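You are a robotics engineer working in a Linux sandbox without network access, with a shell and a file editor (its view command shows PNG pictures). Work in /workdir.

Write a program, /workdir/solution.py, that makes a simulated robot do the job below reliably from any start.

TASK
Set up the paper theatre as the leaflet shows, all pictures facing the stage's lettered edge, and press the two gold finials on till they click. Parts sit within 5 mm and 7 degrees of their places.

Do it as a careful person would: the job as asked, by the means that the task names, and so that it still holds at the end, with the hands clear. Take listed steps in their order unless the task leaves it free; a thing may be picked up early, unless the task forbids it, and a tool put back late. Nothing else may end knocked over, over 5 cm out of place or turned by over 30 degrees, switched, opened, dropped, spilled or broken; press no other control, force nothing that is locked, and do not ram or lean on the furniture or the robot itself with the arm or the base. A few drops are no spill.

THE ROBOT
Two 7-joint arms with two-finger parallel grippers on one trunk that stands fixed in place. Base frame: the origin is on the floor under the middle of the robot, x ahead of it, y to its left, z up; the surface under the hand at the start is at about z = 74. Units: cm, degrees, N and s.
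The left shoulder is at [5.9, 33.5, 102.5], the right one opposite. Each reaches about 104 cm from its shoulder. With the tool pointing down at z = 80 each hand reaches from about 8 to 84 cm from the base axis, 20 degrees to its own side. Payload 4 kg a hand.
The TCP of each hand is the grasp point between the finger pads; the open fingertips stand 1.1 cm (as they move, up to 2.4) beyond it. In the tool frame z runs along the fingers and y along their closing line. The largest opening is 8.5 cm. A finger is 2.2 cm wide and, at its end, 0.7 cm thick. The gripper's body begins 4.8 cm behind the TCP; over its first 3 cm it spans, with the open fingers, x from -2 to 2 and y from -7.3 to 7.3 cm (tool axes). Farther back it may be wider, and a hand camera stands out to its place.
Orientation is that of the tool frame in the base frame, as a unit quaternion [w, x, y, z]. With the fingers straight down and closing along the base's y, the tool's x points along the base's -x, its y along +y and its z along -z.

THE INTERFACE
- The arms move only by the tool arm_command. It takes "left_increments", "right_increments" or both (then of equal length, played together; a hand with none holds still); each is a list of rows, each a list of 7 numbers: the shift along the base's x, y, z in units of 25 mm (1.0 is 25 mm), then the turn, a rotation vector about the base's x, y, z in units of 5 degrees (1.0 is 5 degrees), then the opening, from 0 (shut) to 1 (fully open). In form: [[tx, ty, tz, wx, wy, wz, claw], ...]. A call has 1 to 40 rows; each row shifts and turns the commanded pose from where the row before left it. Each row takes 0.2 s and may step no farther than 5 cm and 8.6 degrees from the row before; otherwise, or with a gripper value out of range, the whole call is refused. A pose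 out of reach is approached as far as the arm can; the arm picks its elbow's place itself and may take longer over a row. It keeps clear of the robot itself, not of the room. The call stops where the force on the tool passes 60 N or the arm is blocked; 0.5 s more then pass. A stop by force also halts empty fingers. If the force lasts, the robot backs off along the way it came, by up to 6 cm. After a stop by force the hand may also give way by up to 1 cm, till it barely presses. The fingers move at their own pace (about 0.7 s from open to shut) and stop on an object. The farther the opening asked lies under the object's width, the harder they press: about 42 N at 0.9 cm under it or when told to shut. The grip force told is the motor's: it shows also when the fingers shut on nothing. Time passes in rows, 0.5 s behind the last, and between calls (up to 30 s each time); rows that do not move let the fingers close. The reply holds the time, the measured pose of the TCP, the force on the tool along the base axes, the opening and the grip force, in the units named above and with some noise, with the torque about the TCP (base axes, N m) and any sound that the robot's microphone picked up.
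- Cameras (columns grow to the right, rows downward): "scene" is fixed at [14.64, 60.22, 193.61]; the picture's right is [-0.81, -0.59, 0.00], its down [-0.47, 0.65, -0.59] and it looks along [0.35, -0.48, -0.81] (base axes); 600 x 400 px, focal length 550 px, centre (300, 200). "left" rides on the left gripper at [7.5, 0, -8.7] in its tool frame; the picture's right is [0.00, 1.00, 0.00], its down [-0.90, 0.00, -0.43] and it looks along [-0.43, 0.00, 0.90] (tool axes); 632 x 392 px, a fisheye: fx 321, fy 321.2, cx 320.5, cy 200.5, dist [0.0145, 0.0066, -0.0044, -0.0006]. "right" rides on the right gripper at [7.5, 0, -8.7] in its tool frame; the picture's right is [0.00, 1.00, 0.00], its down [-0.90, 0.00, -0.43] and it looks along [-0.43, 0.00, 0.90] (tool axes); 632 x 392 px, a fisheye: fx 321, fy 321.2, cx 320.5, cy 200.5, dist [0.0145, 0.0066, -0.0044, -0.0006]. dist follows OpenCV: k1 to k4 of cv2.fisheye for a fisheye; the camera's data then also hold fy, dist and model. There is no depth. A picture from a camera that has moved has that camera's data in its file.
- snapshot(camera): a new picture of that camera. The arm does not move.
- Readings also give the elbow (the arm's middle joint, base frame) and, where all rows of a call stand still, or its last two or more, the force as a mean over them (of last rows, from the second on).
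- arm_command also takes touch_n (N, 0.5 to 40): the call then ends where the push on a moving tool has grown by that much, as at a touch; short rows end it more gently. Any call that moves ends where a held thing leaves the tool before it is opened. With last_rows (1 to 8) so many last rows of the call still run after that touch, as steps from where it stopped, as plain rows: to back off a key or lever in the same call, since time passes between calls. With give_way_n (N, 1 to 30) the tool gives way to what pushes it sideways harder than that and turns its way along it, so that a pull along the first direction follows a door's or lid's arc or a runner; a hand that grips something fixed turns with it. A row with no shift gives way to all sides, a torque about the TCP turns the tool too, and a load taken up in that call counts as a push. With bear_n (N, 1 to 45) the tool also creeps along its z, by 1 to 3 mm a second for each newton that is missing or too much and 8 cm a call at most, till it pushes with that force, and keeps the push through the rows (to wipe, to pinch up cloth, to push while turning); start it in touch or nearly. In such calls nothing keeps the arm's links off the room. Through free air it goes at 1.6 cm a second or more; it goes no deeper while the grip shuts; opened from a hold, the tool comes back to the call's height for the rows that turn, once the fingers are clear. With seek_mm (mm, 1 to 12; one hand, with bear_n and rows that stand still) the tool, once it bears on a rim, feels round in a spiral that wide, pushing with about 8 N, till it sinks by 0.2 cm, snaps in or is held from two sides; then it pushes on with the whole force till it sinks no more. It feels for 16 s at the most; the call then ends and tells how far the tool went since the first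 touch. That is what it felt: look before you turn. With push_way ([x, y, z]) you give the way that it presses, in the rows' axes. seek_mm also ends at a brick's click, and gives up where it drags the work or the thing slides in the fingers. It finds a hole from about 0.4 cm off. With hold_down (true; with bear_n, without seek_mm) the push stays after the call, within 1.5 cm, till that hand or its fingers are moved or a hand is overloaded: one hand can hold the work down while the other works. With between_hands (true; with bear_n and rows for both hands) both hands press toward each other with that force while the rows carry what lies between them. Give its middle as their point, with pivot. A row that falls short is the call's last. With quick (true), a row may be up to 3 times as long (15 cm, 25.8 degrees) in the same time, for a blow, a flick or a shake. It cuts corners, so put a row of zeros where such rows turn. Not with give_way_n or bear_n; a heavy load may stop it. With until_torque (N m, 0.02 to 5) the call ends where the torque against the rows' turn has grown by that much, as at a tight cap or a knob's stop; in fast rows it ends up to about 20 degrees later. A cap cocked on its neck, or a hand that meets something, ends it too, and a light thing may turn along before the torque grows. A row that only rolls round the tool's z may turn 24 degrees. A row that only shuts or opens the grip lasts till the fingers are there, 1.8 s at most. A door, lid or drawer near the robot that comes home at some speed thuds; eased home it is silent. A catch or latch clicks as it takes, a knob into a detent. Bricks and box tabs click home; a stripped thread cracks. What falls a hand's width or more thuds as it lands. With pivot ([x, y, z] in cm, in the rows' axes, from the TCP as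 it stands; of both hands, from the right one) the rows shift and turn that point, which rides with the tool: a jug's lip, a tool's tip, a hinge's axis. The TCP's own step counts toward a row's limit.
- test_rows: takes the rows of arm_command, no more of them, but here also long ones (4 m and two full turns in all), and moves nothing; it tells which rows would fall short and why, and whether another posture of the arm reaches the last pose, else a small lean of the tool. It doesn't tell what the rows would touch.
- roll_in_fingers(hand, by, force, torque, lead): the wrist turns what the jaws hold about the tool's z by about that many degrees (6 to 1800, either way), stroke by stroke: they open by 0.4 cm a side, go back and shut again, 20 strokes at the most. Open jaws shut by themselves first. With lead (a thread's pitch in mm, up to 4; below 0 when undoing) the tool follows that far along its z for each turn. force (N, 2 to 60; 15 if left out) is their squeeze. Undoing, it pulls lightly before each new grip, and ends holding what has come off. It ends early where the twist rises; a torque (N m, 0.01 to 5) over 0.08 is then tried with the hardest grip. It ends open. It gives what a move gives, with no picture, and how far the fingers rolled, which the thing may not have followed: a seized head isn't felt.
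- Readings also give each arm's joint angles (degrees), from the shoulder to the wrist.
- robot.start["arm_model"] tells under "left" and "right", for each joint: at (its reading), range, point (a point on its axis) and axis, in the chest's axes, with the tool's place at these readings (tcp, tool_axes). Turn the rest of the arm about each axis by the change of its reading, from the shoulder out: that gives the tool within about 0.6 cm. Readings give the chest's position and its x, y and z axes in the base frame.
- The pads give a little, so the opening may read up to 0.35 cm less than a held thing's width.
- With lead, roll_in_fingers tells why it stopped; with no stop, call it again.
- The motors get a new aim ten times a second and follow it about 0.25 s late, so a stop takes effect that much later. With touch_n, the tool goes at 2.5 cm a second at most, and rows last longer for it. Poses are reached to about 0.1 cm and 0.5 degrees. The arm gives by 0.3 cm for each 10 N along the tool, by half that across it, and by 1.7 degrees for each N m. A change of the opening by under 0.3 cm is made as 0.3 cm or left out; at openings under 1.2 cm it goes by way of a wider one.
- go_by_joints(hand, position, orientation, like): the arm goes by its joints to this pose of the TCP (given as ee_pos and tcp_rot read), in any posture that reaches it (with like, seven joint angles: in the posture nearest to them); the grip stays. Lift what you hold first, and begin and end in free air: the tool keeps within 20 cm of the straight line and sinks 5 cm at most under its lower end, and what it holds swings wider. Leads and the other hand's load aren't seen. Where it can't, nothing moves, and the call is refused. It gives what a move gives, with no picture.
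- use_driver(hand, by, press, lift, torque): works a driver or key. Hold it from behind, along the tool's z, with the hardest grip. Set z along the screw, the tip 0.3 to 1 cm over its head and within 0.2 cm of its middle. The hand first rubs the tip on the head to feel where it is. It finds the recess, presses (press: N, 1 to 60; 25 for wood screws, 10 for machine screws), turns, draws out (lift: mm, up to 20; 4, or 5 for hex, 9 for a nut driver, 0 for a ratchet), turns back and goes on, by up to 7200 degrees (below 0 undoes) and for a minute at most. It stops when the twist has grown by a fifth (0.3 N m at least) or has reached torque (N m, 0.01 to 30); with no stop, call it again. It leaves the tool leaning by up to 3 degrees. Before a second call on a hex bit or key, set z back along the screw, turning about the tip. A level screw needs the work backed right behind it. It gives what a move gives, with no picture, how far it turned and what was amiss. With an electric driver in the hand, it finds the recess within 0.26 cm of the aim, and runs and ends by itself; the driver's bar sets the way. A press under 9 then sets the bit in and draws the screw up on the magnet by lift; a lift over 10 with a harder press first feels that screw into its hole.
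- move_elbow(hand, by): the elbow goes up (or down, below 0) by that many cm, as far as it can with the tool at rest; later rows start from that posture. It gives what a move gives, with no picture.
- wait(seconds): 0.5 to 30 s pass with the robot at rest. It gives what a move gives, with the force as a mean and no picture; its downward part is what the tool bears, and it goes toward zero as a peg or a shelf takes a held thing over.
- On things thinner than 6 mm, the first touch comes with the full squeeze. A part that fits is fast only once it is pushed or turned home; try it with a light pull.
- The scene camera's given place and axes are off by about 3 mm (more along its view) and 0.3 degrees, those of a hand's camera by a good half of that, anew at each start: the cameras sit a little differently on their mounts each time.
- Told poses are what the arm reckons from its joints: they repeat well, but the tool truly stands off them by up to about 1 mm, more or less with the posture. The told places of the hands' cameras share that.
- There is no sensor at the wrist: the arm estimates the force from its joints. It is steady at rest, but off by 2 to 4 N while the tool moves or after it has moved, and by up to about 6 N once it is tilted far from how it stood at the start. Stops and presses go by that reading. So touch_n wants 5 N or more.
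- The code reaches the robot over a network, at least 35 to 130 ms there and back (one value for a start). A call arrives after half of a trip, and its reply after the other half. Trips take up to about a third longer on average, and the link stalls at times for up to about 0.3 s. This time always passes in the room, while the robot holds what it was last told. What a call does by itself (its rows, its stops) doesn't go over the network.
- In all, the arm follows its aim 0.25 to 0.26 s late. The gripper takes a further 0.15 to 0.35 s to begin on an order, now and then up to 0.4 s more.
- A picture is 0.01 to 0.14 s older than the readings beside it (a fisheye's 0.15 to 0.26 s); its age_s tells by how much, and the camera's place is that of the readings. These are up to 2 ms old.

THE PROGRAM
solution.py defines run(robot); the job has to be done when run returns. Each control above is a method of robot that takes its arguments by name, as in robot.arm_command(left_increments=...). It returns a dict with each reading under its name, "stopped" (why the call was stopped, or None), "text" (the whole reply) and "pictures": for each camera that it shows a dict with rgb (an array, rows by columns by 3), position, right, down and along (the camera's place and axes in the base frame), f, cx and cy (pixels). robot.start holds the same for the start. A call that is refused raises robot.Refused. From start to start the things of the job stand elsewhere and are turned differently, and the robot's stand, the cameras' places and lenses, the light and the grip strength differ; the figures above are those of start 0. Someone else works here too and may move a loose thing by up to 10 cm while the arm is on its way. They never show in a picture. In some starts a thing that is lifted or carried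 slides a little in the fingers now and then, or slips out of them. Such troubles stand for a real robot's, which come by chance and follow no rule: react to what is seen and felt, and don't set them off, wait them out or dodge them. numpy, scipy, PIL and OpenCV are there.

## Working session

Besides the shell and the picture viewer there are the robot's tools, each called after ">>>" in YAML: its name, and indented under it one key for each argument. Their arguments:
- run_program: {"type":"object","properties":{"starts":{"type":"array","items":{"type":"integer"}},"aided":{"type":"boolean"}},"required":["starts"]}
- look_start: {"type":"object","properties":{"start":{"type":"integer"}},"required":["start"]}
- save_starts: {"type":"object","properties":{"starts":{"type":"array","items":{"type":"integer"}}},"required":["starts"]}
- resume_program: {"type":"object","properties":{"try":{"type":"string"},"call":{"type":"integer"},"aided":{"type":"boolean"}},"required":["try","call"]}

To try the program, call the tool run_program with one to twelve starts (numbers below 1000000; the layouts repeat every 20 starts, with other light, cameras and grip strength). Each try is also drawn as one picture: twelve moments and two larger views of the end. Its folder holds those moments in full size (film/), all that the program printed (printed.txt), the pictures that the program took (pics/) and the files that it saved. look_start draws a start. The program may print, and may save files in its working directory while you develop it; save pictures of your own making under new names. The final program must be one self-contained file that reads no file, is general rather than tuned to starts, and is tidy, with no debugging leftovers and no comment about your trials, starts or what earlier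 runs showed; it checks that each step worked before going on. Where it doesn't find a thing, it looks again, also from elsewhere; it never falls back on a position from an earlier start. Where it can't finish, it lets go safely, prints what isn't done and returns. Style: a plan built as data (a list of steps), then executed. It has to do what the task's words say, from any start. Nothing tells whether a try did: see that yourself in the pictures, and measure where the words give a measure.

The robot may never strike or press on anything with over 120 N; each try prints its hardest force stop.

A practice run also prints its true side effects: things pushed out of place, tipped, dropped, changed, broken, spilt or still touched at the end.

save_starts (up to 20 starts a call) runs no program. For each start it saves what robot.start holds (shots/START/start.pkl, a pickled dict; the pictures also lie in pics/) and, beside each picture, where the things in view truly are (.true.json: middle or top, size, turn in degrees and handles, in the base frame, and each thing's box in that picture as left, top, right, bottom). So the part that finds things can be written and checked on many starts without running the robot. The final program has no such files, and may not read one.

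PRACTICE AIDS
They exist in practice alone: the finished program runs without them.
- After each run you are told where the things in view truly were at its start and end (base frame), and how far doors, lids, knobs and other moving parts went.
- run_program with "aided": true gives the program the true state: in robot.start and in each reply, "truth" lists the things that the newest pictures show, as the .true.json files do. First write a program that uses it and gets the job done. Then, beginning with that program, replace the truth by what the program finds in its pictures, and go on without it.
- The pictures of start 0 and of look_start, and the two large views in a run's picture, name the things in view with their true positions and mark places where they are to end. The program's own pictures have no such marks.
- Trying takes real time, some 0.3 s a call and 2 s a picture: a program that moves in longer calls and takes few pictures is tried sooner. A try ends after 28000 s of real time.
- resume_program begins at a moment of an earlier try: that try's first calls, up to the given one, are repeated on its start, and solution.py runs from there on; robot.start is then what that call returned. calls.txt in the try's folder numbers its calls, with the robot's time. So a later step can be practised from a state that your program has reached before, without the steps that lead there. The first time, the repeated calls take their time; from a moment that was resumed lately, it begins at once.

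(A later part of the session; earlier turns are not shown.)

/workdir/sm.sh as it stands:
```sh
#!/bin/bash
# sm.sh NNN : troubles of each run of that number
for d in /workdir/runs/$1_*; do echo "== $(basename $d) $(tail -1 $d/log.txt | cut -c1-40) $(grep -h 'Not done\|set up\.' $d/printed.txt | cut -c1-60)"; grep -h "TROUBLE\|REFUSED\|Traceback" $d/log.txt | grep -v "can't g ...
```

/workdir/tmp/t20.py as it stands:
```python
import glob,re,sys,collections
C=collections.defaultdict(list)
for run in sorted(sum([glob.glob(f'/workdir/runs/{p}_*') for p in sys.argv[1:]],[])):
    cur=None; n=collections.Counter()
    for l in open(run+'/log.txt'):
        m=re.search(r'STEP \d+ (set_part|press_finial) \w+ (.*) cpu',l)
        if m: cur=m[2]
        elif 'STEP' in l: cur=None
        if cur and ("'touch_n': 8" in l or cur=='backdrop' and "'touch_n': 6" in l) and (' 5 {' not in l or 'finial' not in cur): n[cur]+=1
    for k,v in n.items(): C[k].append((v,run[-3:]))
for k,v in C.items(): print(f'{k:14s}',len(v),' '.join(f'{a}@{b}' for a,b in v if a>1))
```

>>> run_program:
  starts: [146,147,148,149,150,151,152,153,154,155,156,157]
  aided: true

```text
start 146: the program ran to its end; ended at 878 s after 429 calls; force stops 0; side effects: none; picture: runs/031_start146/film.png
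truly, at the start (base frame, cm): theatre stage middle [59.3, -0.3, 75.5], turned 95.0 degrees; sky backdrop cut-out middle [78.9, 34.3, 82.6], turned -91.0 degrees; apple tree cut-out middle [72.7, -25.3, 80.7], turned -91.0 degrees; cottage cut-out middle [70.8, 27.9, 79.5], turned -91.0 degrees; fir tree cut-out middle [71.0, 38.9, 80.8], turned -91.0 degrees; pink flower cut-out middle [64.3, -25.2, 78.9], turned -91.0 degrees; sunflower cut-out middle [64.0, 37.5, 78.9], turned -91.0 degrees; tulip cut-out middle [63.8, 27.0, 78.8], turned -91.0 degrees; toadstool cut-out middle [56.9, 30.6, 77.2], turned -91.0 degrees; snail cut-out middle [55.8, -25.2, 77.1], turned -91.0 degrees; theatre post middle [74.3, -34.3, 83.9], turned -91.0 degrees; theatre post middle [67.3, -34.3, 83.9], turned -91.0 degrees; theatre arch middle [63.7, -42.1, 79.1], turned 179.0 degrees; gold finial middle [59.2, -21.1, 76.6], turned -159.0 degrees; gold finial middle [66.1, -46.4, 76.6], turned -143.0 degrees; slotted scenery board middle [67.9, 34.4, 74.8], turned -91.0 degrees
truly, at the end (base frame, cm): theatre stage middle [59.3, -0.3, 75.5], turned 95.0 degrees; sky backdrop cut-out middle [51.1, -1.0, 84.0], turned 95.0 degrees; apple tree cut-out middle [55.3, -7.9, 82.1], turned 95.0 degrees; cottage cut-out middle [54.9, -0.7, 80.9], turned 95.0 degrees; fir tree cut-out middle [54.3, 6.5, 82.2], turned 95.0 degrees; pink flower cut-out middle [59.9, -7.1, 80.3], turned 95.0 degrees; sunflower cut-out middle [58.5, 6.5, 80.3], turned 95.0 degrees; tulip cut-out middle [59.3, -0.3, 80.2], turned 95.0 degrees; toadstool cut-out middle [63.5, 4.3, 78.6], turned 95.0 degrees; snail cut-out middle [64.2, -4.1, 78.5], turned 95.0 degrees; theatre post middle [68.2, -12.0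, 84.3], turned -65.0 degrees; theatre post middle [65.9, 12.8, 84.3], turned -124.0 degrees; theatre arch middle [67.1, 0.4, 93.9], turned 95.0 degrees; gold finial middle [65.9, 12.8, 93.9], turned -168.0 degrees; gold finial middle [68.2, -12.0, 93.9], turned -75.0 degrees; arch parts board middle [63.8, -33.8, 75.4], turned -90.0 degrees
Trouble: the first finial isn't where it was seen.
The theatre is set up.
[429   878] END cpu 63

start 147: the program ran to its end; ended at 765 s after 409 calls; force stops 0; side effects: none; picture: runs/031_start147/film.png
truly, at the start (base frame, cm): theatre stage middle [63.3, -2.0, 75.5], turned -97.0 degrees; sky backdrop cut-out middle [71.5, 32.8, 82.6], turned -89.0 degrees; apple tree cut-out middle [74.1, -24.0, 80.7], turned -90.0 degrees; cottage cut-out middle [63.6, 26.2, 79.5], turned -89.0 degrees; fir tree cut-out middle [63.5, 37.2, 80.8], turned -89.0 degrees; pink flower cut-out middle [65.8, -24.0, 78.9], turned -90.0 degrees; sunflower cut-out middle [56.5, 35.6, 78.9], turned -89.0 degrees; tulip cut-out middle [56.6, 25.1, 78.8], turned -89.0 degrees; toadstool cut-out middle [49.6, 28.6, 77.2], turned -89.0 degrees; snail cut-out middle [57.3, -24.0, 77.1], turned -90.0 degrees; theatre post middle [75.8, -33.0, 83.9], turned -90.0 degrees; theatre post middle [68.8, -33.0, 83.9], turned -90.0 degrees; theatre arch middle [65.3, -40.8, 79.1], turned 180.0 degrees; gold finial middle [52.8, -26.4, 76.6], turned 129.0 degrees; arch parts board middle [65.3, -32.5, 75.4], turned -90.0 degrees; slotted scenery board middle [60.5, 32.7, 74.8], turned -89.0 degrees
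truly, at the end (base frame, cm): theatre stage middle [63.3, -2.0, 75.5], turned -97.0 degrees; sky backdrop cut-out middle [71.8, -3.0, 84.0], turned -97.0 degrees; apple tree cut-out middle [68.8, 4.6, 82.1], turned -97.0 degrees; cottage cut-out middle [67.6, -2.5, 80.9], turned -97.0 degrees; fir tree cut-out middle [66.8, -9.6, 82.2], turned -97.0 degrees; pink flower cut-out middle [64.1, 4.8, 80.3], turned -97.0 degrees; sunflower cut-out middle [62.4, -8.7, 80.3], turned -97.0 degrees; tulip cut-out middle [63.1, -1.9, 80.2], turned -97.0 degrees; toadstool cut-out middle [58.2, -5.6, 78.6], turned -97.0 degrees; snail cut-out middle [59.2, 2.7, 78.5], turned -97.0 degrees; theatre post middle [57.1, 11.4, 84.3], turned -37.0 degrees; theatre post middle [54.0, -13.4, 84.3], turned -59.0 degrees; theatre arch middle [55.5, -1.0, 93.9], turned -97.0 degrees; gold finial middle [57.1, 11.4, 93.9], turned -124.0 degrees; gold finial middle [54.0, -13.4, 93.9], turned 110.0 degrees; slotted scenery board middle [60.6, 32.7, 74.8], turned -89.0 degrees
The theatre is set up.
[409   765] END cpu 56

start 148: the program ran to its end; ended at 801 s after 395 calls; force stops 0; side effects: none; picture: runs/031_start148/film.png
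truly, at the start (base frame, cm): theatre stage middle [62.4, -1.9, 75.5], turned -12.0 degrees; sky backdrop cut-out middle [76.1, 33.1, 82.6], turned -91.0 degrees; apple tree cut-out middle [71.6, -26.6, 80.7], turned -94.0 degrees; cottage cut-out middle [68.0, 26.8, 79.5], turned -91.0 degrees; fir tree cut-out middle [68.2, 37.8, 80.8], turned -91.0 degrees; pink flower cut-out middle [63.3, -26.0, 78.9], turned -94.0 degrees; sunflower cut-out middle [61.2, 36.4, 78.9], turned -91.0 degrees; tulip cut-out middle [61.0, 26.0, 78.8], turned -91.0 degrees; toadstool cut-out middle [54.0, 29.6, 77.2], turned -91.0 degrees; snail cut-out middle [54.8, -25.3, 77.1], turned -94.0 degrees; theatre post middle [72.5, -35.7, 83.9], turned -94.0 degrees; theatre post middle [65.5, -35.2, 83.9], turned -94.0 degrees; theatre arch middle [61.4, -42.7, 79.1], turned 176.0 degrees; gold finial middle [49.5, -46.5, 76.7], turned -117.0 degrees; gold finial middle [59.5, -18.6, 75.3], turned 98.0 degrees; arch parts board middle [62.1, -34.4, 75.4], turned -94.0 degrees
truly, at the end (base frame, cm): theatre stage middle [62.4, -1.9, 75.5], turned -12.0 degrees; sky backdrop cut-out middle [64.1, 6.1, 84.0], turned -12.0 degrees; apple tree cut-out middle [56.2, 3.8, 82.1], turned -12.0 degrees; cottage cut-out middle [63.3, 2.3, 80.9], turned -12.0 degrees; fir tree cut-out middle [70.4, 0.8, 82.2], turned -12.0 degrees; pink flower cut-out middle [55.6, -0.6, 80.3], turned -12.0 degrees; sunflower cut-out middle [69.0, -3.4, 80.3], turned -12.0 degrees; tulip cut-out middle [62.4, -2.0, 80.2], turned -12.0 degrees; toadstool cut-out middle [65.6, -7.3, 78.6], turned -12.0 degrees; snail cut-out middle [57.3, -5.6, 78.5], turned -12.0 degrees; theatre post middle [48.5,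 -7.0, 84.3], turned -11.0 degrees; theatre post middle [73.0, -12.2, 84.3], turned -51.0 degrees; theatre arch middle [60.7, -9.7, 93.9], turned -12.0 degrees; gold finial middle [48.5, -7.0, 93.9], turned -62.0 degrees; gold finial middle [73.0, -12.2, 93.9], turned 41.0 degrees; arch parts board middle [62.1, -34.4, 75.4], turned -94.0 degrees
The theatre is set up.
[395   801] END cpu 58

start 149: the program ran to its end; ended at 912 s after 432 calls; force stops 0; side effects: none; picture: runs/031_start149/film.png
truly, at the start (base frame, cm): theatre stage middle [59.5, -2.2, 75.5], turned 28.0 degrees; sky backdrop cut-out middle [72.4, 33.5, 82.6], turned -84.0 degrees; apple tree cut-out middle [72.9, -26.5, 80.7], turned -88.0 degrees; cottage cut-out middle [65.1, 26.1, 79.5], turned -84.0 degrees; fir tree cut-out middle [63.9, 37.0, 80.8], turned -84.0 degrees; pink flower cut-out middle [64.6, -26.7, 78.9], turned -88.0 degrees; sunflower cut-out middle [57.1, 34.8, 78.9], turned -84.0 degrees; tulip cut-out middle [58.3, 24.4, 78.8], turned -84.0 degrees; toadstool cut-out middle [50.9, 27.1, 77.2], turned -84.0 degrees; snail cut-out middle [56.1, -27.0, 77.1], turned -88.0 degrees; theatre post middle [74.9, -35.4, 83.9], turned -88.0 degrees; theatre post middle [67.9, -35.6, 83.9], turned -88.0 degrees; theatre arch middle [64.6, -43.5, 79.1], turned -178.0 degrees; gold finial middle [70.5, -24.0, 76.6], turned -18.0 degrees; gold finial middle [49.6, -27.5, 76.6], turned -108.0 degrees; slotted scenery board middle [61.4, 32.3, 74.8], turned -84.0 degrees
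truly, at the end (base frame, cm): theatre stage middle [59.5, -2.2, 75.5], turned 28.0 degrees; sky backdrop cut-out middle [55.7, 5.1, 84.0], turned 28.0 degrees; apple tree cut-out middle [51.1, -1.4, 82.1], turned 28.0 degrees; cottage cut-out middle [57.5, 1.7, 80.9], turned 28.0 degrees; fir tree cut-out middle [63.8, 5.2, 82.2], turned 28.0 degrees; pink flower cut-out middle [53.6, -5.4, 80.3], turned 28.0 degrees; sunflower cut-out middle [65.7, 0.8, 80.3], turned 28.0 degrees; tulip cut-out middle [59.7, -2.3, 80.2], turned 28.0 degrees; toadstool cut-out middle [65.4, -4.3, 78.6], turned 28.0 degrees; snail cut-out middle [58.1, -8.2, 78.5], turned 28.0 degrees; theatre post middle [52.2, -14.9, 84.3], turned -92.0 degrees; theatre post middle [74.2, -3.3, 84.3], turned -94.0 degrees; theatre arch middle [63.2, -9.1, 93.9], turned 28.0 degrees; gold finial middle [52.2, -14.9, 93.9], turned 177.0 degrees; gold finial middle [74.2, -3.3, 93.9], turned -173.0 degrees; slotted scenery board middle [61.4, 32.3, 74.8], turned -84.0 degrees
The theatre is set up.
[431   912] END cpu 65

start 150: the program ran to its end; ended at 855 s after 427 calls; force stops 0; side effects: none; picture: runs/031_start150/film.png
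truly, at the start (base frame, cm): theatre stage middle [60.2, -2.5, 75.5], turned 1.0 degrees; sky backdrop cut-out middle [73.6, 26.6, 82.6], turned -102.0 degrees; apple tree cut-out middle [69.6, -27.0, 80.7], turned -99.0 degrees; cottage cut-out middle [64.4, 21.9, 79.5], turned -102.0 degrees; fir tree cut-out middle [66.7, 32.7, 80.8], turned -102.0 degrees; pink flower cut-out middle [61.4, -25.7, 78.9], turned -99.0 degrees; sunflower cut-out middle [59.6, 32.7, 78.9], turned -102.0 degrees; tulip cut-out middle [57.4, 22.4, 78.8], turned -102.0 degrees; toadstool cut-out middle [51.3, 27.3, 77.2], turned -102.0 degrees; snail cut-out middle [53.0, -24.4, 77.1], turned -99.0 degrees; theatre post middle [69.8, -36.2, 83.9], turned -99.0 degrees; theatre post middle [62.9, -35.1, 83.9], turned -99.0 degrees; theatre arch middle [58.2, -42.2, 79.1], turned 171.0 degrees; gold finial middle [74.7, -31.5, 76.6], turned 159.0 degrees; gold finial middle [55.4, -31.2, 76.6], turned 156.0 degrees; slotted scenery board middle [62.8, 28.9, 74.8], turned -102.0 degrees
truly, at the end (base frame, cm): theatre stage middle [60.2, -2.5, 75.5], turned 1.0 degrees; sky backdrop cut-out middle [60.1, 5.7, 84.0], turned 1.0 degrees; apple tree cut-out middle [53.0, 1.7, 82.1], turned 1.0 degrees; cottage cut-out middle [60.2, 1.9, 80.9], turned 1.0 degrees; fir tree cut-out middle [67.4, 2.0, 82.2], turned 1.0 degrees; pink flower cut-out middle [53.5, -2.5, 80.3], turned 1.0 degrees; sunflower cut-out middle [67.0, -2.4, 80.3], turned 1.0 degrees; tulip cut-out middle [60.2, -2.5, 80.2], turned 1.0 degrees; toadstool cut-out middle [64.5, -7.0, 78.6], turned 1.0 degrees; snail cut-out middle [56.2, -7.2, 78.5], turned 1.0 degrees; theatre post middle [47.9, -10.6, 84.3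], turned -38.0 degrees; theatre post middle [72.9, -10.1, 84.3], turned -20.0 degrees; theatre arch middle [60.4, -10.3, 93.9], turned 1.0 degrees; gold finial middle [47.9, -10.6, 93.9], turned -82.0 degrees; gold finial middle [72.8, -10.1, 93.9], turned -163.0 degrees; arch parts board middle [59.6, -34.0, 75.4], turned -99.0 degrees
The theatre is set up.
[426   855] END cpu 68

start 151: the program ran to its end; ended at 832 s after 463 calls; force stops 0; side effects: none; picture: runs/031_start151/film.png
truly, at the start (base frame, cm): theatre stage middle [66.6, 2.3, 75.5], turned -91.0 degrees; sky backdrop cut-out middle [75.3, 37.2, 82.6], turned -94.0 degrees; apple tree cut-out middle [73.0, -20.8, 80.7], turned -89.0 degrees; cottage cut-out middle [66.9, 31.3, 79.5], turned -94.0 degrees; fir tree cut-out middle [67.6, 42.3, 80.8], turned -94.0 degrees; pink flower cut-out middle [64.7, -20.9, 78.9], turned -89.0 degrees; sunflower cut-out middle [60.5, 41.3, 78.9], turned -94.0 degrees; tulip cut-out middle [59.8, 30.8, 78.8], turned -94.0 degrees; toadstool cut-out middle [53.1, 34.8, 77.2], turned -94.0 degrees; snail cut-out middle [56.2, -21.1, 77.1], turned -89.0 degrees; theatre post middle [74.8, -29.8, 83.9], turned -89.0 degrees; theatre post middle [67.8, -29.9, 83.9], turned -89.0 degrees; theatre arch middle [64.4, -37.7, 79.1], turned -179.0 degrees; gold finial middle [69.3, -18.6, 76.6], turned 75.0 degrees; gold finial middle [61.6, -21.5, 76.6], turned 42.0 degrees; arch parts board middle [64.3, -29.4, 75.4], turned -89.0 degrees
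truly, at the end (base frame, cm): theatre stage middle [66.6, 2.3, 75.5], turned -91.0 degrees; sky backdrop cut-out middle [74.8, 2.2, 84.0], turned -91.0 degrees; apple tree cut-out middle [71.3, 9.4, 82.1], turned -91.0 degrees; cottage cut-out middle [70.9, 2.2, 80.9], turned -91.0 degrees; fir tree cut-out middle [70.8, -4.9, 82.2], turned -91.0 degrees; pink flower cut-out middle [66.8, 9.1, 80.3], turned -91.0 degrees; sunflower cut-out middle [66.5, -4.5, 80.3], turned -91.0 degrees; tulip cut-out middle [66.5, 2.3, 80.2], turned -91.0 degrees; toadstool cut-out middle [61.9, -1.8, 78.6], turned -91.0 degrees; snail cut-out middle [62.0, 6.5, 78.5], turned -90.0 degrees; theatre post middle [58.9, 14.9, 84.3], turned -51.0 degrees; theatre post middle [58.6, -10.1, 84.3], turned -70.0 degrees; theatre arch middle [58.7, 2.4, 93.9], turned -91.0 degrees; gold finial middle [58.9, 14.9, 93.9], turned -152.0 degrees; gold finial middle [58.5, -10.2, 93.9], turned -108.0 degrees; slotted scenery board middle [64.8, 38.0, 74.8], turned -94.0 degrees
Trouble: the right hand finds no grip for the apple tree.
The theatre is set up.
[463   832] END cpu 58

start 152: the program ran to its end; ended at 1036 s after 494 calls; force stops 0; side effects: none; picture: runs/031_start152/film.png
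truly, at the start (base frame, cm): theatre stage middle [57.1, -0.5, 75.5], turned 8.0 degrees; sky backdrop cut-out middle [75.8, 31.8, 82.6], turned -90.0 degrees; apple tree cut-out middle [73.4, -29.7, 80.7], turned -101.0 degrees; cottage cut-out middle [67.7, 25.4, 79.5], turned -90.0 degrees; fir tree cut-out middle [67.8, 36.4, 80.8], turned -90.0 degrees; pink flower cut-out middle [65.2, -28.1, 78.9], turned -101.0 degrees; sunflower cut-out middle [60.8, 34.9, 78.9], turned -90.0 degrees; tulip cut-out middle [60.7, 24.4, 78.8], turned -90.0 degrees; toadstool cut-out middle [53.8, 27.9, 77.2], turned -90.0 degrees; snail cut-out middle [56.9, -26.4, 77.1], turned -101.0 degrees; theatre post middle [73.2, -38.9, 83.9], turned -101.0 degrees; theatre post middle [66.4, -37.5, 83.9], turned -101.0 degrees; theatre arch middle [61.4, -44.4, 79.1], turned 169.0 degrees; gold finial middle [59.8, -31.8, 76.6], turned -59.0 degrees; gold finial middle [70.8, -27.0, 76.6], turned 144.0 degrees; slotted scenery board middle [64.8, 31.9, 74.8], turned -90.0 degrees
truly, at the end (base frame, cm): theatre stage middle [57.1, -0.5, 75.5], turned 8.0 degrees; sky backdrop cut-out middle [56.0, 7.5, 84.0], turned 8.0 degrees; apple tree cut-out middle [49.4, 3.1, 82.1], turned 8.0 degrees; cottage cut-out middle [56.6, 3.8, 80.9], turned 8.0 degrees; fir tree cut-out middle [63.6, 4.7, 82.2], turned 8.0 degrees; pink flower cut-out middle [50.3, -1.3, 80.3], turned 8.0 degrees; sunflower cut-out middle [63.8, 0.3, 80.3], turned 7.0 degrees; tulip cut-out middle [57.1, -0.6, 80.2], turned 8.0 degrees; toadstool cut-out middle [61.9, -4.6, 78.6], turned 8.0 degrees; snail cut-out middle [53.6, -5.7, 78.5], turned 8.0 degrees; theatre post middle [45.8, -10.0, 84.3],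 turned -121.0 degrees; theatre post middle [70.5, -6.7, 84.3], turned -30.0 degrees; theatre arch middle [58.1, -8.3, 93.9], turned 7.0 degrees; gold finial middle [70.5, -6.7, 93.9], turned 178.0 degrees; gold finial middle [45.8, -10.0, 93.9], turned -66.0 degrees; arch parts board middle [63.0, -36.3, 75.4], turned -101.0 degrees
Trouble: the tulip slipped out of the fingers.
The theatre is set up.
[493  1036] END cpu 82

start 153: the program ran to its end; ended at 1083 s after 531 calls; force stops 0; side effects: none; picture: runs/031_start153/film.png
truly, at the start (base frame, cm): theatre stage middle [64.8, 0.4, 75.5], turned 11.0 degrees; sky backdrop cut-out middle [76.0, 31.1, 82.6], turned -95.0 degrees; apple tree cut-out middle [70.4, -26.5, 80.7], turned -92.0 degrees; cottage cut-out middle [67.5, 25.3, 79.5], turned -95.0 degrees; fir tree cut-out middle [68.4, 36.2, 80.8], turned -95.0 degrees; pink flower cut-out middle [62.1, -26.2, 78.9], turned -92.0 degrees; sunflower cut-out middle [61.3, 35.3, 78.9], turned -95.0 degrees; tulip cut-out middle [60.4, 24.9, 78.8], turned -95.0 degrees; toadstool cut-out middle [53.8, 29.0, 77.2], turned -95.0 degrees; snail cut-out middle [53.6, -25.9, 77.1], turned -92.0 degrees; theatre post middle [71.8, -35.5, 83.9], turned -92.0 degrees; theatre post middle [64.8, -35.3, 83.9], turned -92.0 degrees; theatre arch middle [61.0, -43.0, 79.1], turned 178.0 degrees; gold finial middle [59.9, -16.8, 75.0], turned -159.0 degrees; gold finial middle [64.8, -27.6, 76.6], turned 149.0 degrees; arch parts board middle [61.3, -34.7, 75.4], turned -92.0 degrees
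truly, at the end (base frame, cm): theatre stage middle [64.8, 0.4, 75.5], turned 10.0 degrees; sky backdrop cut-out middle [63.3, 8.5, 84.0], turned 10.0 degrees; apple tree cut-out middle [56.8, 3.7, 82.1], turned 10.0 degrees; cottage cut-out middle [64.0, 4.7, 80.9], turned 10.0 degrees; fir tree cut-out middle [71.0, 6.0, 82.2], turned 10.0 degrees; pink flower cut-out middle [58.0, -0.8, 80.3], turned 11.0 degrees; sunflower cut-out middle [71.5, 1.4, 80.3], turned 10.0 degrees; tulip cut-out middle [64.8, 0.4, 80.2], turned 11.0 degrees; toadstool cut-out middle [69.8, -3.4, 78.6], turned 11.0 degrees; snail cut-out middle [61.4, -4.9, 78.5], turned 11.0 degrees; theatre post middle [53.9, -9.6, 84.3], turned -102.0 degrees; theatre post middle [78.5, -5.0, 84.3], turned -9.0 degrees; theatre arch middle [66.2, -7.3, 93.9], turned 11.0 degrees; gold finial middle [78.5, -5.0, 93.9], turned 48.0 degrees; gold finial middle [53.9, -9.6, 93.9], turned -94.0 degrees; arch parts board middle [61.2, -34.7, 75.4], turned -92.0 degrees
Trouble: the second finial has moved.
Trouble: the second finial slipped out of the fingers.
The theatre is set up.
[531  1083] END cpu 90

start 154: the program ran to its end; ended at 721 s after 402 calls; force stops 0; side effects: none; picture: runs/031_start154/film.png
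truly, at the start (base frame, cm): theatre stage middle [62.1, 2.5, 75.5], turned -87.0 degrees; sky backdrop cut-out middle [70.6, 39.0, 82.6], turned -78.0 degrees; apple tree cut-out middle [73.0, -22.9, 80.7], turned -94.0 degrees; cottage cut-out middle [64.1, 31.0, 79.5], turned -78.0 degrees; fir tree cut-out middle [61.9, 41.8, 80.8], turned -78.0 degrees; pink flower cut-out middle [64.7, -22.2, 78.9], turned -94.0 degrees; sunflower cut-out middle [55.3, 38.9, 78.9], turned -78.0 degrees; tulip cut-out middle [57.4, 28.6, 78.8], turned -78.0 degrees; toadstool cut-out middle [49.9, 30.6, 77.2], turned -78.0 degrees; snail cut-out middle [56.2, -21.6, 77.1], turned -94.0 degrees; theatre post middle [74.0, -32.0, 83.9], turned -94.0 degrees; theatre post middle [67.0, -31.5, 83.9], turned -94.0 degrees; theatre arch middle [62.9, -39.0, 79.1], turned 176.0 degrees; gold finial middle [58.8, -28.6, 76.6], turned 136.0 degrees; gold finial middle [87.3, -35.3, 75.0], turned 118.0 degrees; slotted scenery board middle [59.9, 36.8, 74.8], turned -78.0 degrees
truly, at the end (base frame, cm): theatre stage middle [62.1, 2.5, 75.5], turned -87.0 degrees; sky backdrop cut-out middle [70.2, 2.9, 84.0], turned -87.0 degrees; apple tree cut-out middle [66.3, 9.8, 82.1], turned -87.0 degrees; cottage cut-out middle [66.4, 2.7, 80.9], turned -87.0 degrees; fir tree cut-out middle [66.8, -4.5, 82.2], turned -87.0 degrees; pink flower cut-out middle [61.7, 9.3, 80.3], turned -87.0 degrees; sunflower cut-out middle [62.5, -4.4, 80.3], turned -87.0 degrees; tulip cut-out middle [62.0, 2.5, 80.2], turned -87.0 degrees; toadstool cut-out middle [57.6, -1.9, 78.6], turned -87.0 degrees; snail cut-out middle [57.2, 6.4, 78.5], turned -87.0 degrees; theatre post middle [53.6,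 14.6, 84.3], turned -26.0 degrees; theatre post middle [54.9, -10.4, 84.3], turned -87.0 degrees; theatre arch middle [54.3, 2.1, 93.9], turned -87.0 degrees; gold finial middle [54.9, -10.5, 93.9], turned 110.0 degrees; slotted scenery board middle [59.8, 36.8, 74.8], turned -78.0 degrees; arch parts board middle [63.6, -30.7, 75.4], turned -94.0 degrees
The theatre is set up.
[402   721] END cpu 50

start 155: the program ran to its end; ended at 895 s after 426 calls; force stops 0; side effects: none; picture: runs/031_start155/film.png
truly, at the start (base frame, cm): theatre stage middle [63.2, -6.1, 75.5], turned -171.0 degrees; sky backdrop cut-out middle [75.1, 24.3, 82.6], turned -94.0 degrees; apple tree cut-out middle [73.9, -29.6, 80.7], turned -89.0 degrees; cottage cut-out middle [66.7, 18.4, 79.5], turned -94.0 degrees; fir tree cut-out middle [67.4, 29.4, 80.8], turned -94.0 degrees; pink flower cut-out middle [65.5, -29.7, 78.9], turned -89.0 degrees; sunflower cut-out middle [60.4, 28.4, 78.9], turned -94.0 degrees; tulip cut-out middle [59.6, 17.9, 78.8], turned -94.0 degrees; toadstool cut-out middle [52.9, 21.9, 77.2], turned -94.0 degrees; snail cut-out middle [57.0, -29.9, 77.1], turned -89.0 degrees; theatre post middle [75.7, -38.5, 83.9], turned -89.0 degrees; theatre post middle [68.7, -38.7, 83.9], turned -89.0 degrees; theatre arch middle [65.3, -46.5, 79.1], turned -179.0 degrees; gold finial middle [79.2, -37.7, 76.6], turned -107.0 degrees; gold finial middle [51.8, -37.5, 76.6], turned -10.0 degrees; slotted scenery board middle [64.1, 25.1, 74.8], turned -94.0 degrees
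truly, at the end (base frame, cm): theatre stage middle [63.2, -6.1, 75.5], turned -171.0 degrees; sky backdrop cut-out middle [64.4, -13.8, 84.0], turned -171.0 degrees; apple tree cut-out middle [71.0, -9.3, 82.1], turned -171.0 degrees; cottage cut-out middle [63.9, -10.6, 80.9], turned -171.0 degrees; fir tree cut-out middle [56.7, -11.5, 82.2], turned -171.0 degrees; pink flower cut-out middle [69.9, -5.0, 80.3], turned -171.0 degrees; sunflower cut-out middle [56.4, -7.1, 80.3], turned -171.0 degrees; tulip cut-out middle [63.2, -6.2, 80.2], turned -171.0 degrees; toadstool cut-out middle [58.3, -2.2, 78.6], turned -171.0 degrees; snail cut-out middle [66.6, -0.9, 78.5], turned -171.0 degrees; theatre post middle [74.3, 3.6, 84.3], turned -72.0 degrees; theatre post middle [49.6, -0.3, 84.3], turned -70.0 degrees; theatre arch middle [62.0, 1.7, 93.9], turned -171.0 degrees; gold finial middle [74.4, 3.6, 93.9], turned -155.0 degrees; gold finial middle [49.6, -0.3, 93.9], turned -68.0 degrees; arch parts board middle [65.3, -38.2, 75.4], turned -89.0 degrees
The theatre is set up.
[426   895] END cpu 61

start 156: the program ran to its end; ended at 972 s after 521 calls; force stops 0; side effects: none; picture: runs/031_start156/film.png
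truly, at the start (base frame, cm): theatre stage middle [61.0, -2.3, 75.5], turned -88.0 degrees; sky backdrop cut-out middle [72.7, 33.1, 82.6], turned -91.0 degrees; apple tree cut-out middle [69.3, -25.1, 80.7], turned -80.0 degrees; cottage cut-out middle [64.6, 26.8, 79.5], turned -91.0 degrees; fir tree cut-out middle [64.8, 37.8, 80.8], turned -91.0 degrees; pink flower cut-out middle [61.1, -26.5, 78.9], turned -80.0 degrees; sunflower cut-out middle [57.8, 36.4, 78.9], turned -91.0 degrees; tulip cut-out middle [57.6, 25.9, 78.8], turned -91.0 degrees; toadstool cut-out middle [50.7, 29.5, 77.2], turned -91.0 degrees; snail cut-out middle [52.8, -27.9, 77.1], turned -80.0 degrees; theatre post middle [72.5, -33.7, 83.9], turned -80.0 degrees; theatre post middle [65.6, -34.8, 83.9], turned -80.0 degrees; theatre arch middle [63.5, -43.1, 79.1], turned -170.0 degrees; gold finial middle [64.5, -23.2, 76.6], turned 77.0 degrees; gold finial middle [49.2, -24.6, 76.6], turned 157.0 degrees; slotted scenery board middle [61.7, 33.3, 74.8], turned -91.0 degrees
truly, at the end (base frame, cm): theatre stage middle [61.0, -2.3, 75.5], turned -88.0 degrees; sky backdrop cut-out middle [69.2, -2.0, 84.0], turned -88.0 degrees; apple tree cut-out middle [65.4, 5.0, 82.1], turned -88.0 degrees; cottage cut-out middle [65.4, -2.1, 80.9], turned -88.0 degrees; fir tree cut-out middle [65.6, -9.4, 82.2], turned -88.0 degrees; pink flower cut-out middle [60.7, 4.5, 80.3], turned -88.0 degrees; sunflower cut-out middle [61.3, -9.1, 80.3], turned -88.0 degrees; tulip cut-out middle [60.8, -2.3, 80.2], turned -88.0 degrees; toadstool cut-out middle [56.5, -6.7, 78.6], turned -88.0 degrees; snail cut-out middle [56.3, 1.7, 78.5], turned -88.0 degrees; theatre post middle [52.7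, 9.9, 84.3], turned -68.0 degrees; theatre post middle [53.6, -15.1, 84.3], turned -68.0 degrees; theatre arch middle [53.2, -2.6, 93.9], turned -88.0 degrees; gold finial middle [53.7, -15.1, 93.9], turned -91.0 degrees; gold finial middle [52.8, 9.9, 93.9], turned -7.0 degrees; slotted scenery board middle [61.9, 33.3, 74.8], turned -91.0 degrees
Trouble: the first finial isn't where it was seen.
Trouble: the first finial slipped out of the fingers.
The theatre is set up.
[521   972] END cpu 83

start 157: the program ran to its end; ended at 898 s after 457 calls; force stops 0; side effects: none; picture: runs/031_start157/film.png
truly, at the start (base frame, cm): theatre stage middle [63.8, 1.8, 75.5], turned -6.0 degrees; sky backdrop cut-out middle [75.1, 30.8, 82.6], turned -92.0 degrees; apple tree cut-out middle [68.9, -22.8, 80.7], turned -79.0 degrees; cottage cut-out middle [66.9, 24.6, 79.5], turned -92.0 degrees; fir tree cut-out middle [67.2, 35.6, 80.8], turned -92.0 degrees; pink flower cut-out middle [60.8, -24.4, 78.9], turned -79.0 degrees; sunflower cut-out middle [60.2, 34.3, 78.9], turned -92.0 degrees; tulip cut-out middle [59.9, 23.8, 78.8], turned -92.0 degrees; toadstool cut-out middle [53.0, 27.4, 77.2], turned -92.0 degrees; snail cut-out middle [52.4, -26.0, 77.1], turned -79.0 degrees; theatre post middle [72.3, -31.3, 83.9], turned -79.0 degrees; theatre post middle [65.4, -32.7, 83.9], turned -79.0 degrees; theatre arch middle [63.5, -41.0, 79.1], turned -169.0 degrees; gold finial middle [66.3, -24.5, 76.6], turned 169.0 degrees; arch parts board middle [61.9, -32.8, 75.4], turned -79.0 degrees; slotted scenery board middle [64.1, 31.1, 74.8], turned -92.0 degrees
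truly, at the end (base frame, cm): theatre stage middle [63.8, 1.8, 75.5], turned -6.0 degrees; sky backdrop cut-out middle [64.7, 9.9, 84.0], turned -6.0 degrees; apple tree cut-out middle [57.1, 7.2, 82.1], turned -6.0 degrees; cottage cut-out middle [64.3, 6.1, 80.9], turned -6.0 degrees; fir tree cut-out middle [71.4, 5.4, 82.2], turned -6.0 degrees; pink flower cut-out middle [57.0, 2.5, 80.3], turned -6.0 degrees; sunflower cut-out middle [70.6, 1.2, 80.3], turned -6.0 degrees; tulip cut-out middle [63.8, 1.8, 80.2], turned -6.0 degrees; toadstool cut-out middle [67.4, -3.2, 78.6], turned -6.0 degrees; snail cut-out middle [59.1, -2.4, 78.5], turned -6.0 degrees; theatre post middle [50.5, -4.7, 84.3], turned -87.0 degrees; theatre post middle [75.4, -7.3, 84.3], turned -148.0 degrees; theatre arch middle [63.0, -6.0, 93.9], turned -6.0 degrees; gold finial middle [50.5, -4.7, 93.9], turned -150.0 degrees; gold finial middle [75.4, -7.3, 93.9], turned 94.0 degrees; arch parts board middle [61.8, -32.9, 75.4], turned -79.0 degrees
Trouble: the first finial isn't where it was seen.
The theatre is set up.
[457   898] END cpu 65
```

```bash
cd /workdir && ls && cat build.sh && wc -l src/*.py
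```

```text
__pycache__
base.py
both.sh
build.sh
cam.py
ed.py
ex1.py
ex2.py
fake.py
kin.py
lg.sh
lib.py
mkres.py
mont.py
pics
runs
shots
sm.sh
solution.py
src
start0
tmp
truth.py
#!/bin/bash
# build.sh [extra files...]: joins the sources into solution.py
cd /workdir && cat src/[a-h]_*.py "$@" > solution.py && python3 -m py_compile solution.py
   157 src/a_geometry.py
   158 src/b_hand.py
   305 src/c_vision.py
   482 src/d_parts.py
   413 src/e_motion.py
   332 src/f_looking.py
   497 src/g_skills.py
    90 src/h_plan.py
   154 src/z_debug.py
  2588 total
```

```bash
cd /workdir && ./sm.sh 031 | head -60; python3 tmp/t20.py 031 | head -30
```

```text
== 031_start146 [429   878] END cpu 63 The theatre is set up.
[312   652] TROUBLE the first finial isn't where it was seen
== 031_start147 [409   765] END cpu 56 The theatre is set up.
== 031_start148 [395   801] END cpu 58 The theatre is set up.
== 031_start149 [431   912] END cpu 65 The theatre is set up.
[161   354] REFUSED go_by_joints {'hand': 'left', 'position': [64.69210293096342, 0.6048371238180874, 100.48],
[161   354] TROUBLE a move was refused: it found no way there; nothing moved
== 031_start150 [426   855] END cpu 68 The theatre is set up.
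[156   318] REFUSED go_by_joints {'hand': 'left', 'position': [66.01384442755179, -2.274216025910493, 104.51],
[156   318] TROUBLE a move was refused: it found no way there; nothing moved
== 031_start151 [463   832] END cpu 58 The theatre is set up.
[ 74   166] TROUBLE the right hand finds no grip for the apple tree
== 031_start152 [493  1036] END cpu 82 The theatre is set up.
[137   279] TROUBLE the tulip slipped out of the fingers
[222   514] REFUSED go_by_joints {'hand': 'left', 'position': [62.8351560195089, 0.2734392574029456, 104.47], 
[222   514] TROUBLE a move was refused: it found no way there; nothing moved
== 031_start153 [531  1083] END cpu 90 The theatre is set up.
[434   875] TROUBLE the second finial has moved
[463   939] TROUBLE the second finial slipped out of the fingers
== 031_start154 [402   721] END cpu 50 The theatre is set up.
== 031_start155 [426   895] END cpu 61 The theatre is set up.
== 031_start156 [521   972] END cpu 83 The theatre is set up.
[307   529] TROUBLE the first finial isn't where it was seen
[379   690] TROUBLE the first finial slipped out of the fingers
== 031_start157 [457   898] END cpu 65 The theatre is set up.
[345   655] TROUBLE the first finial isn't where it was seen
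cottage        12 3@153
fir tree       12 
apple tree     12 2@149 2@155
backdrop       12 2@156
tulip          12 3@157
sunflower      12 
pink flower    12 2@149 3@152
toadstool      12 2@147 10@151 5@154 2@156 5@157
snail          12 6@153
first post     12 
second post    12 
arch           12 
first finial   12 
second finial  12 
```

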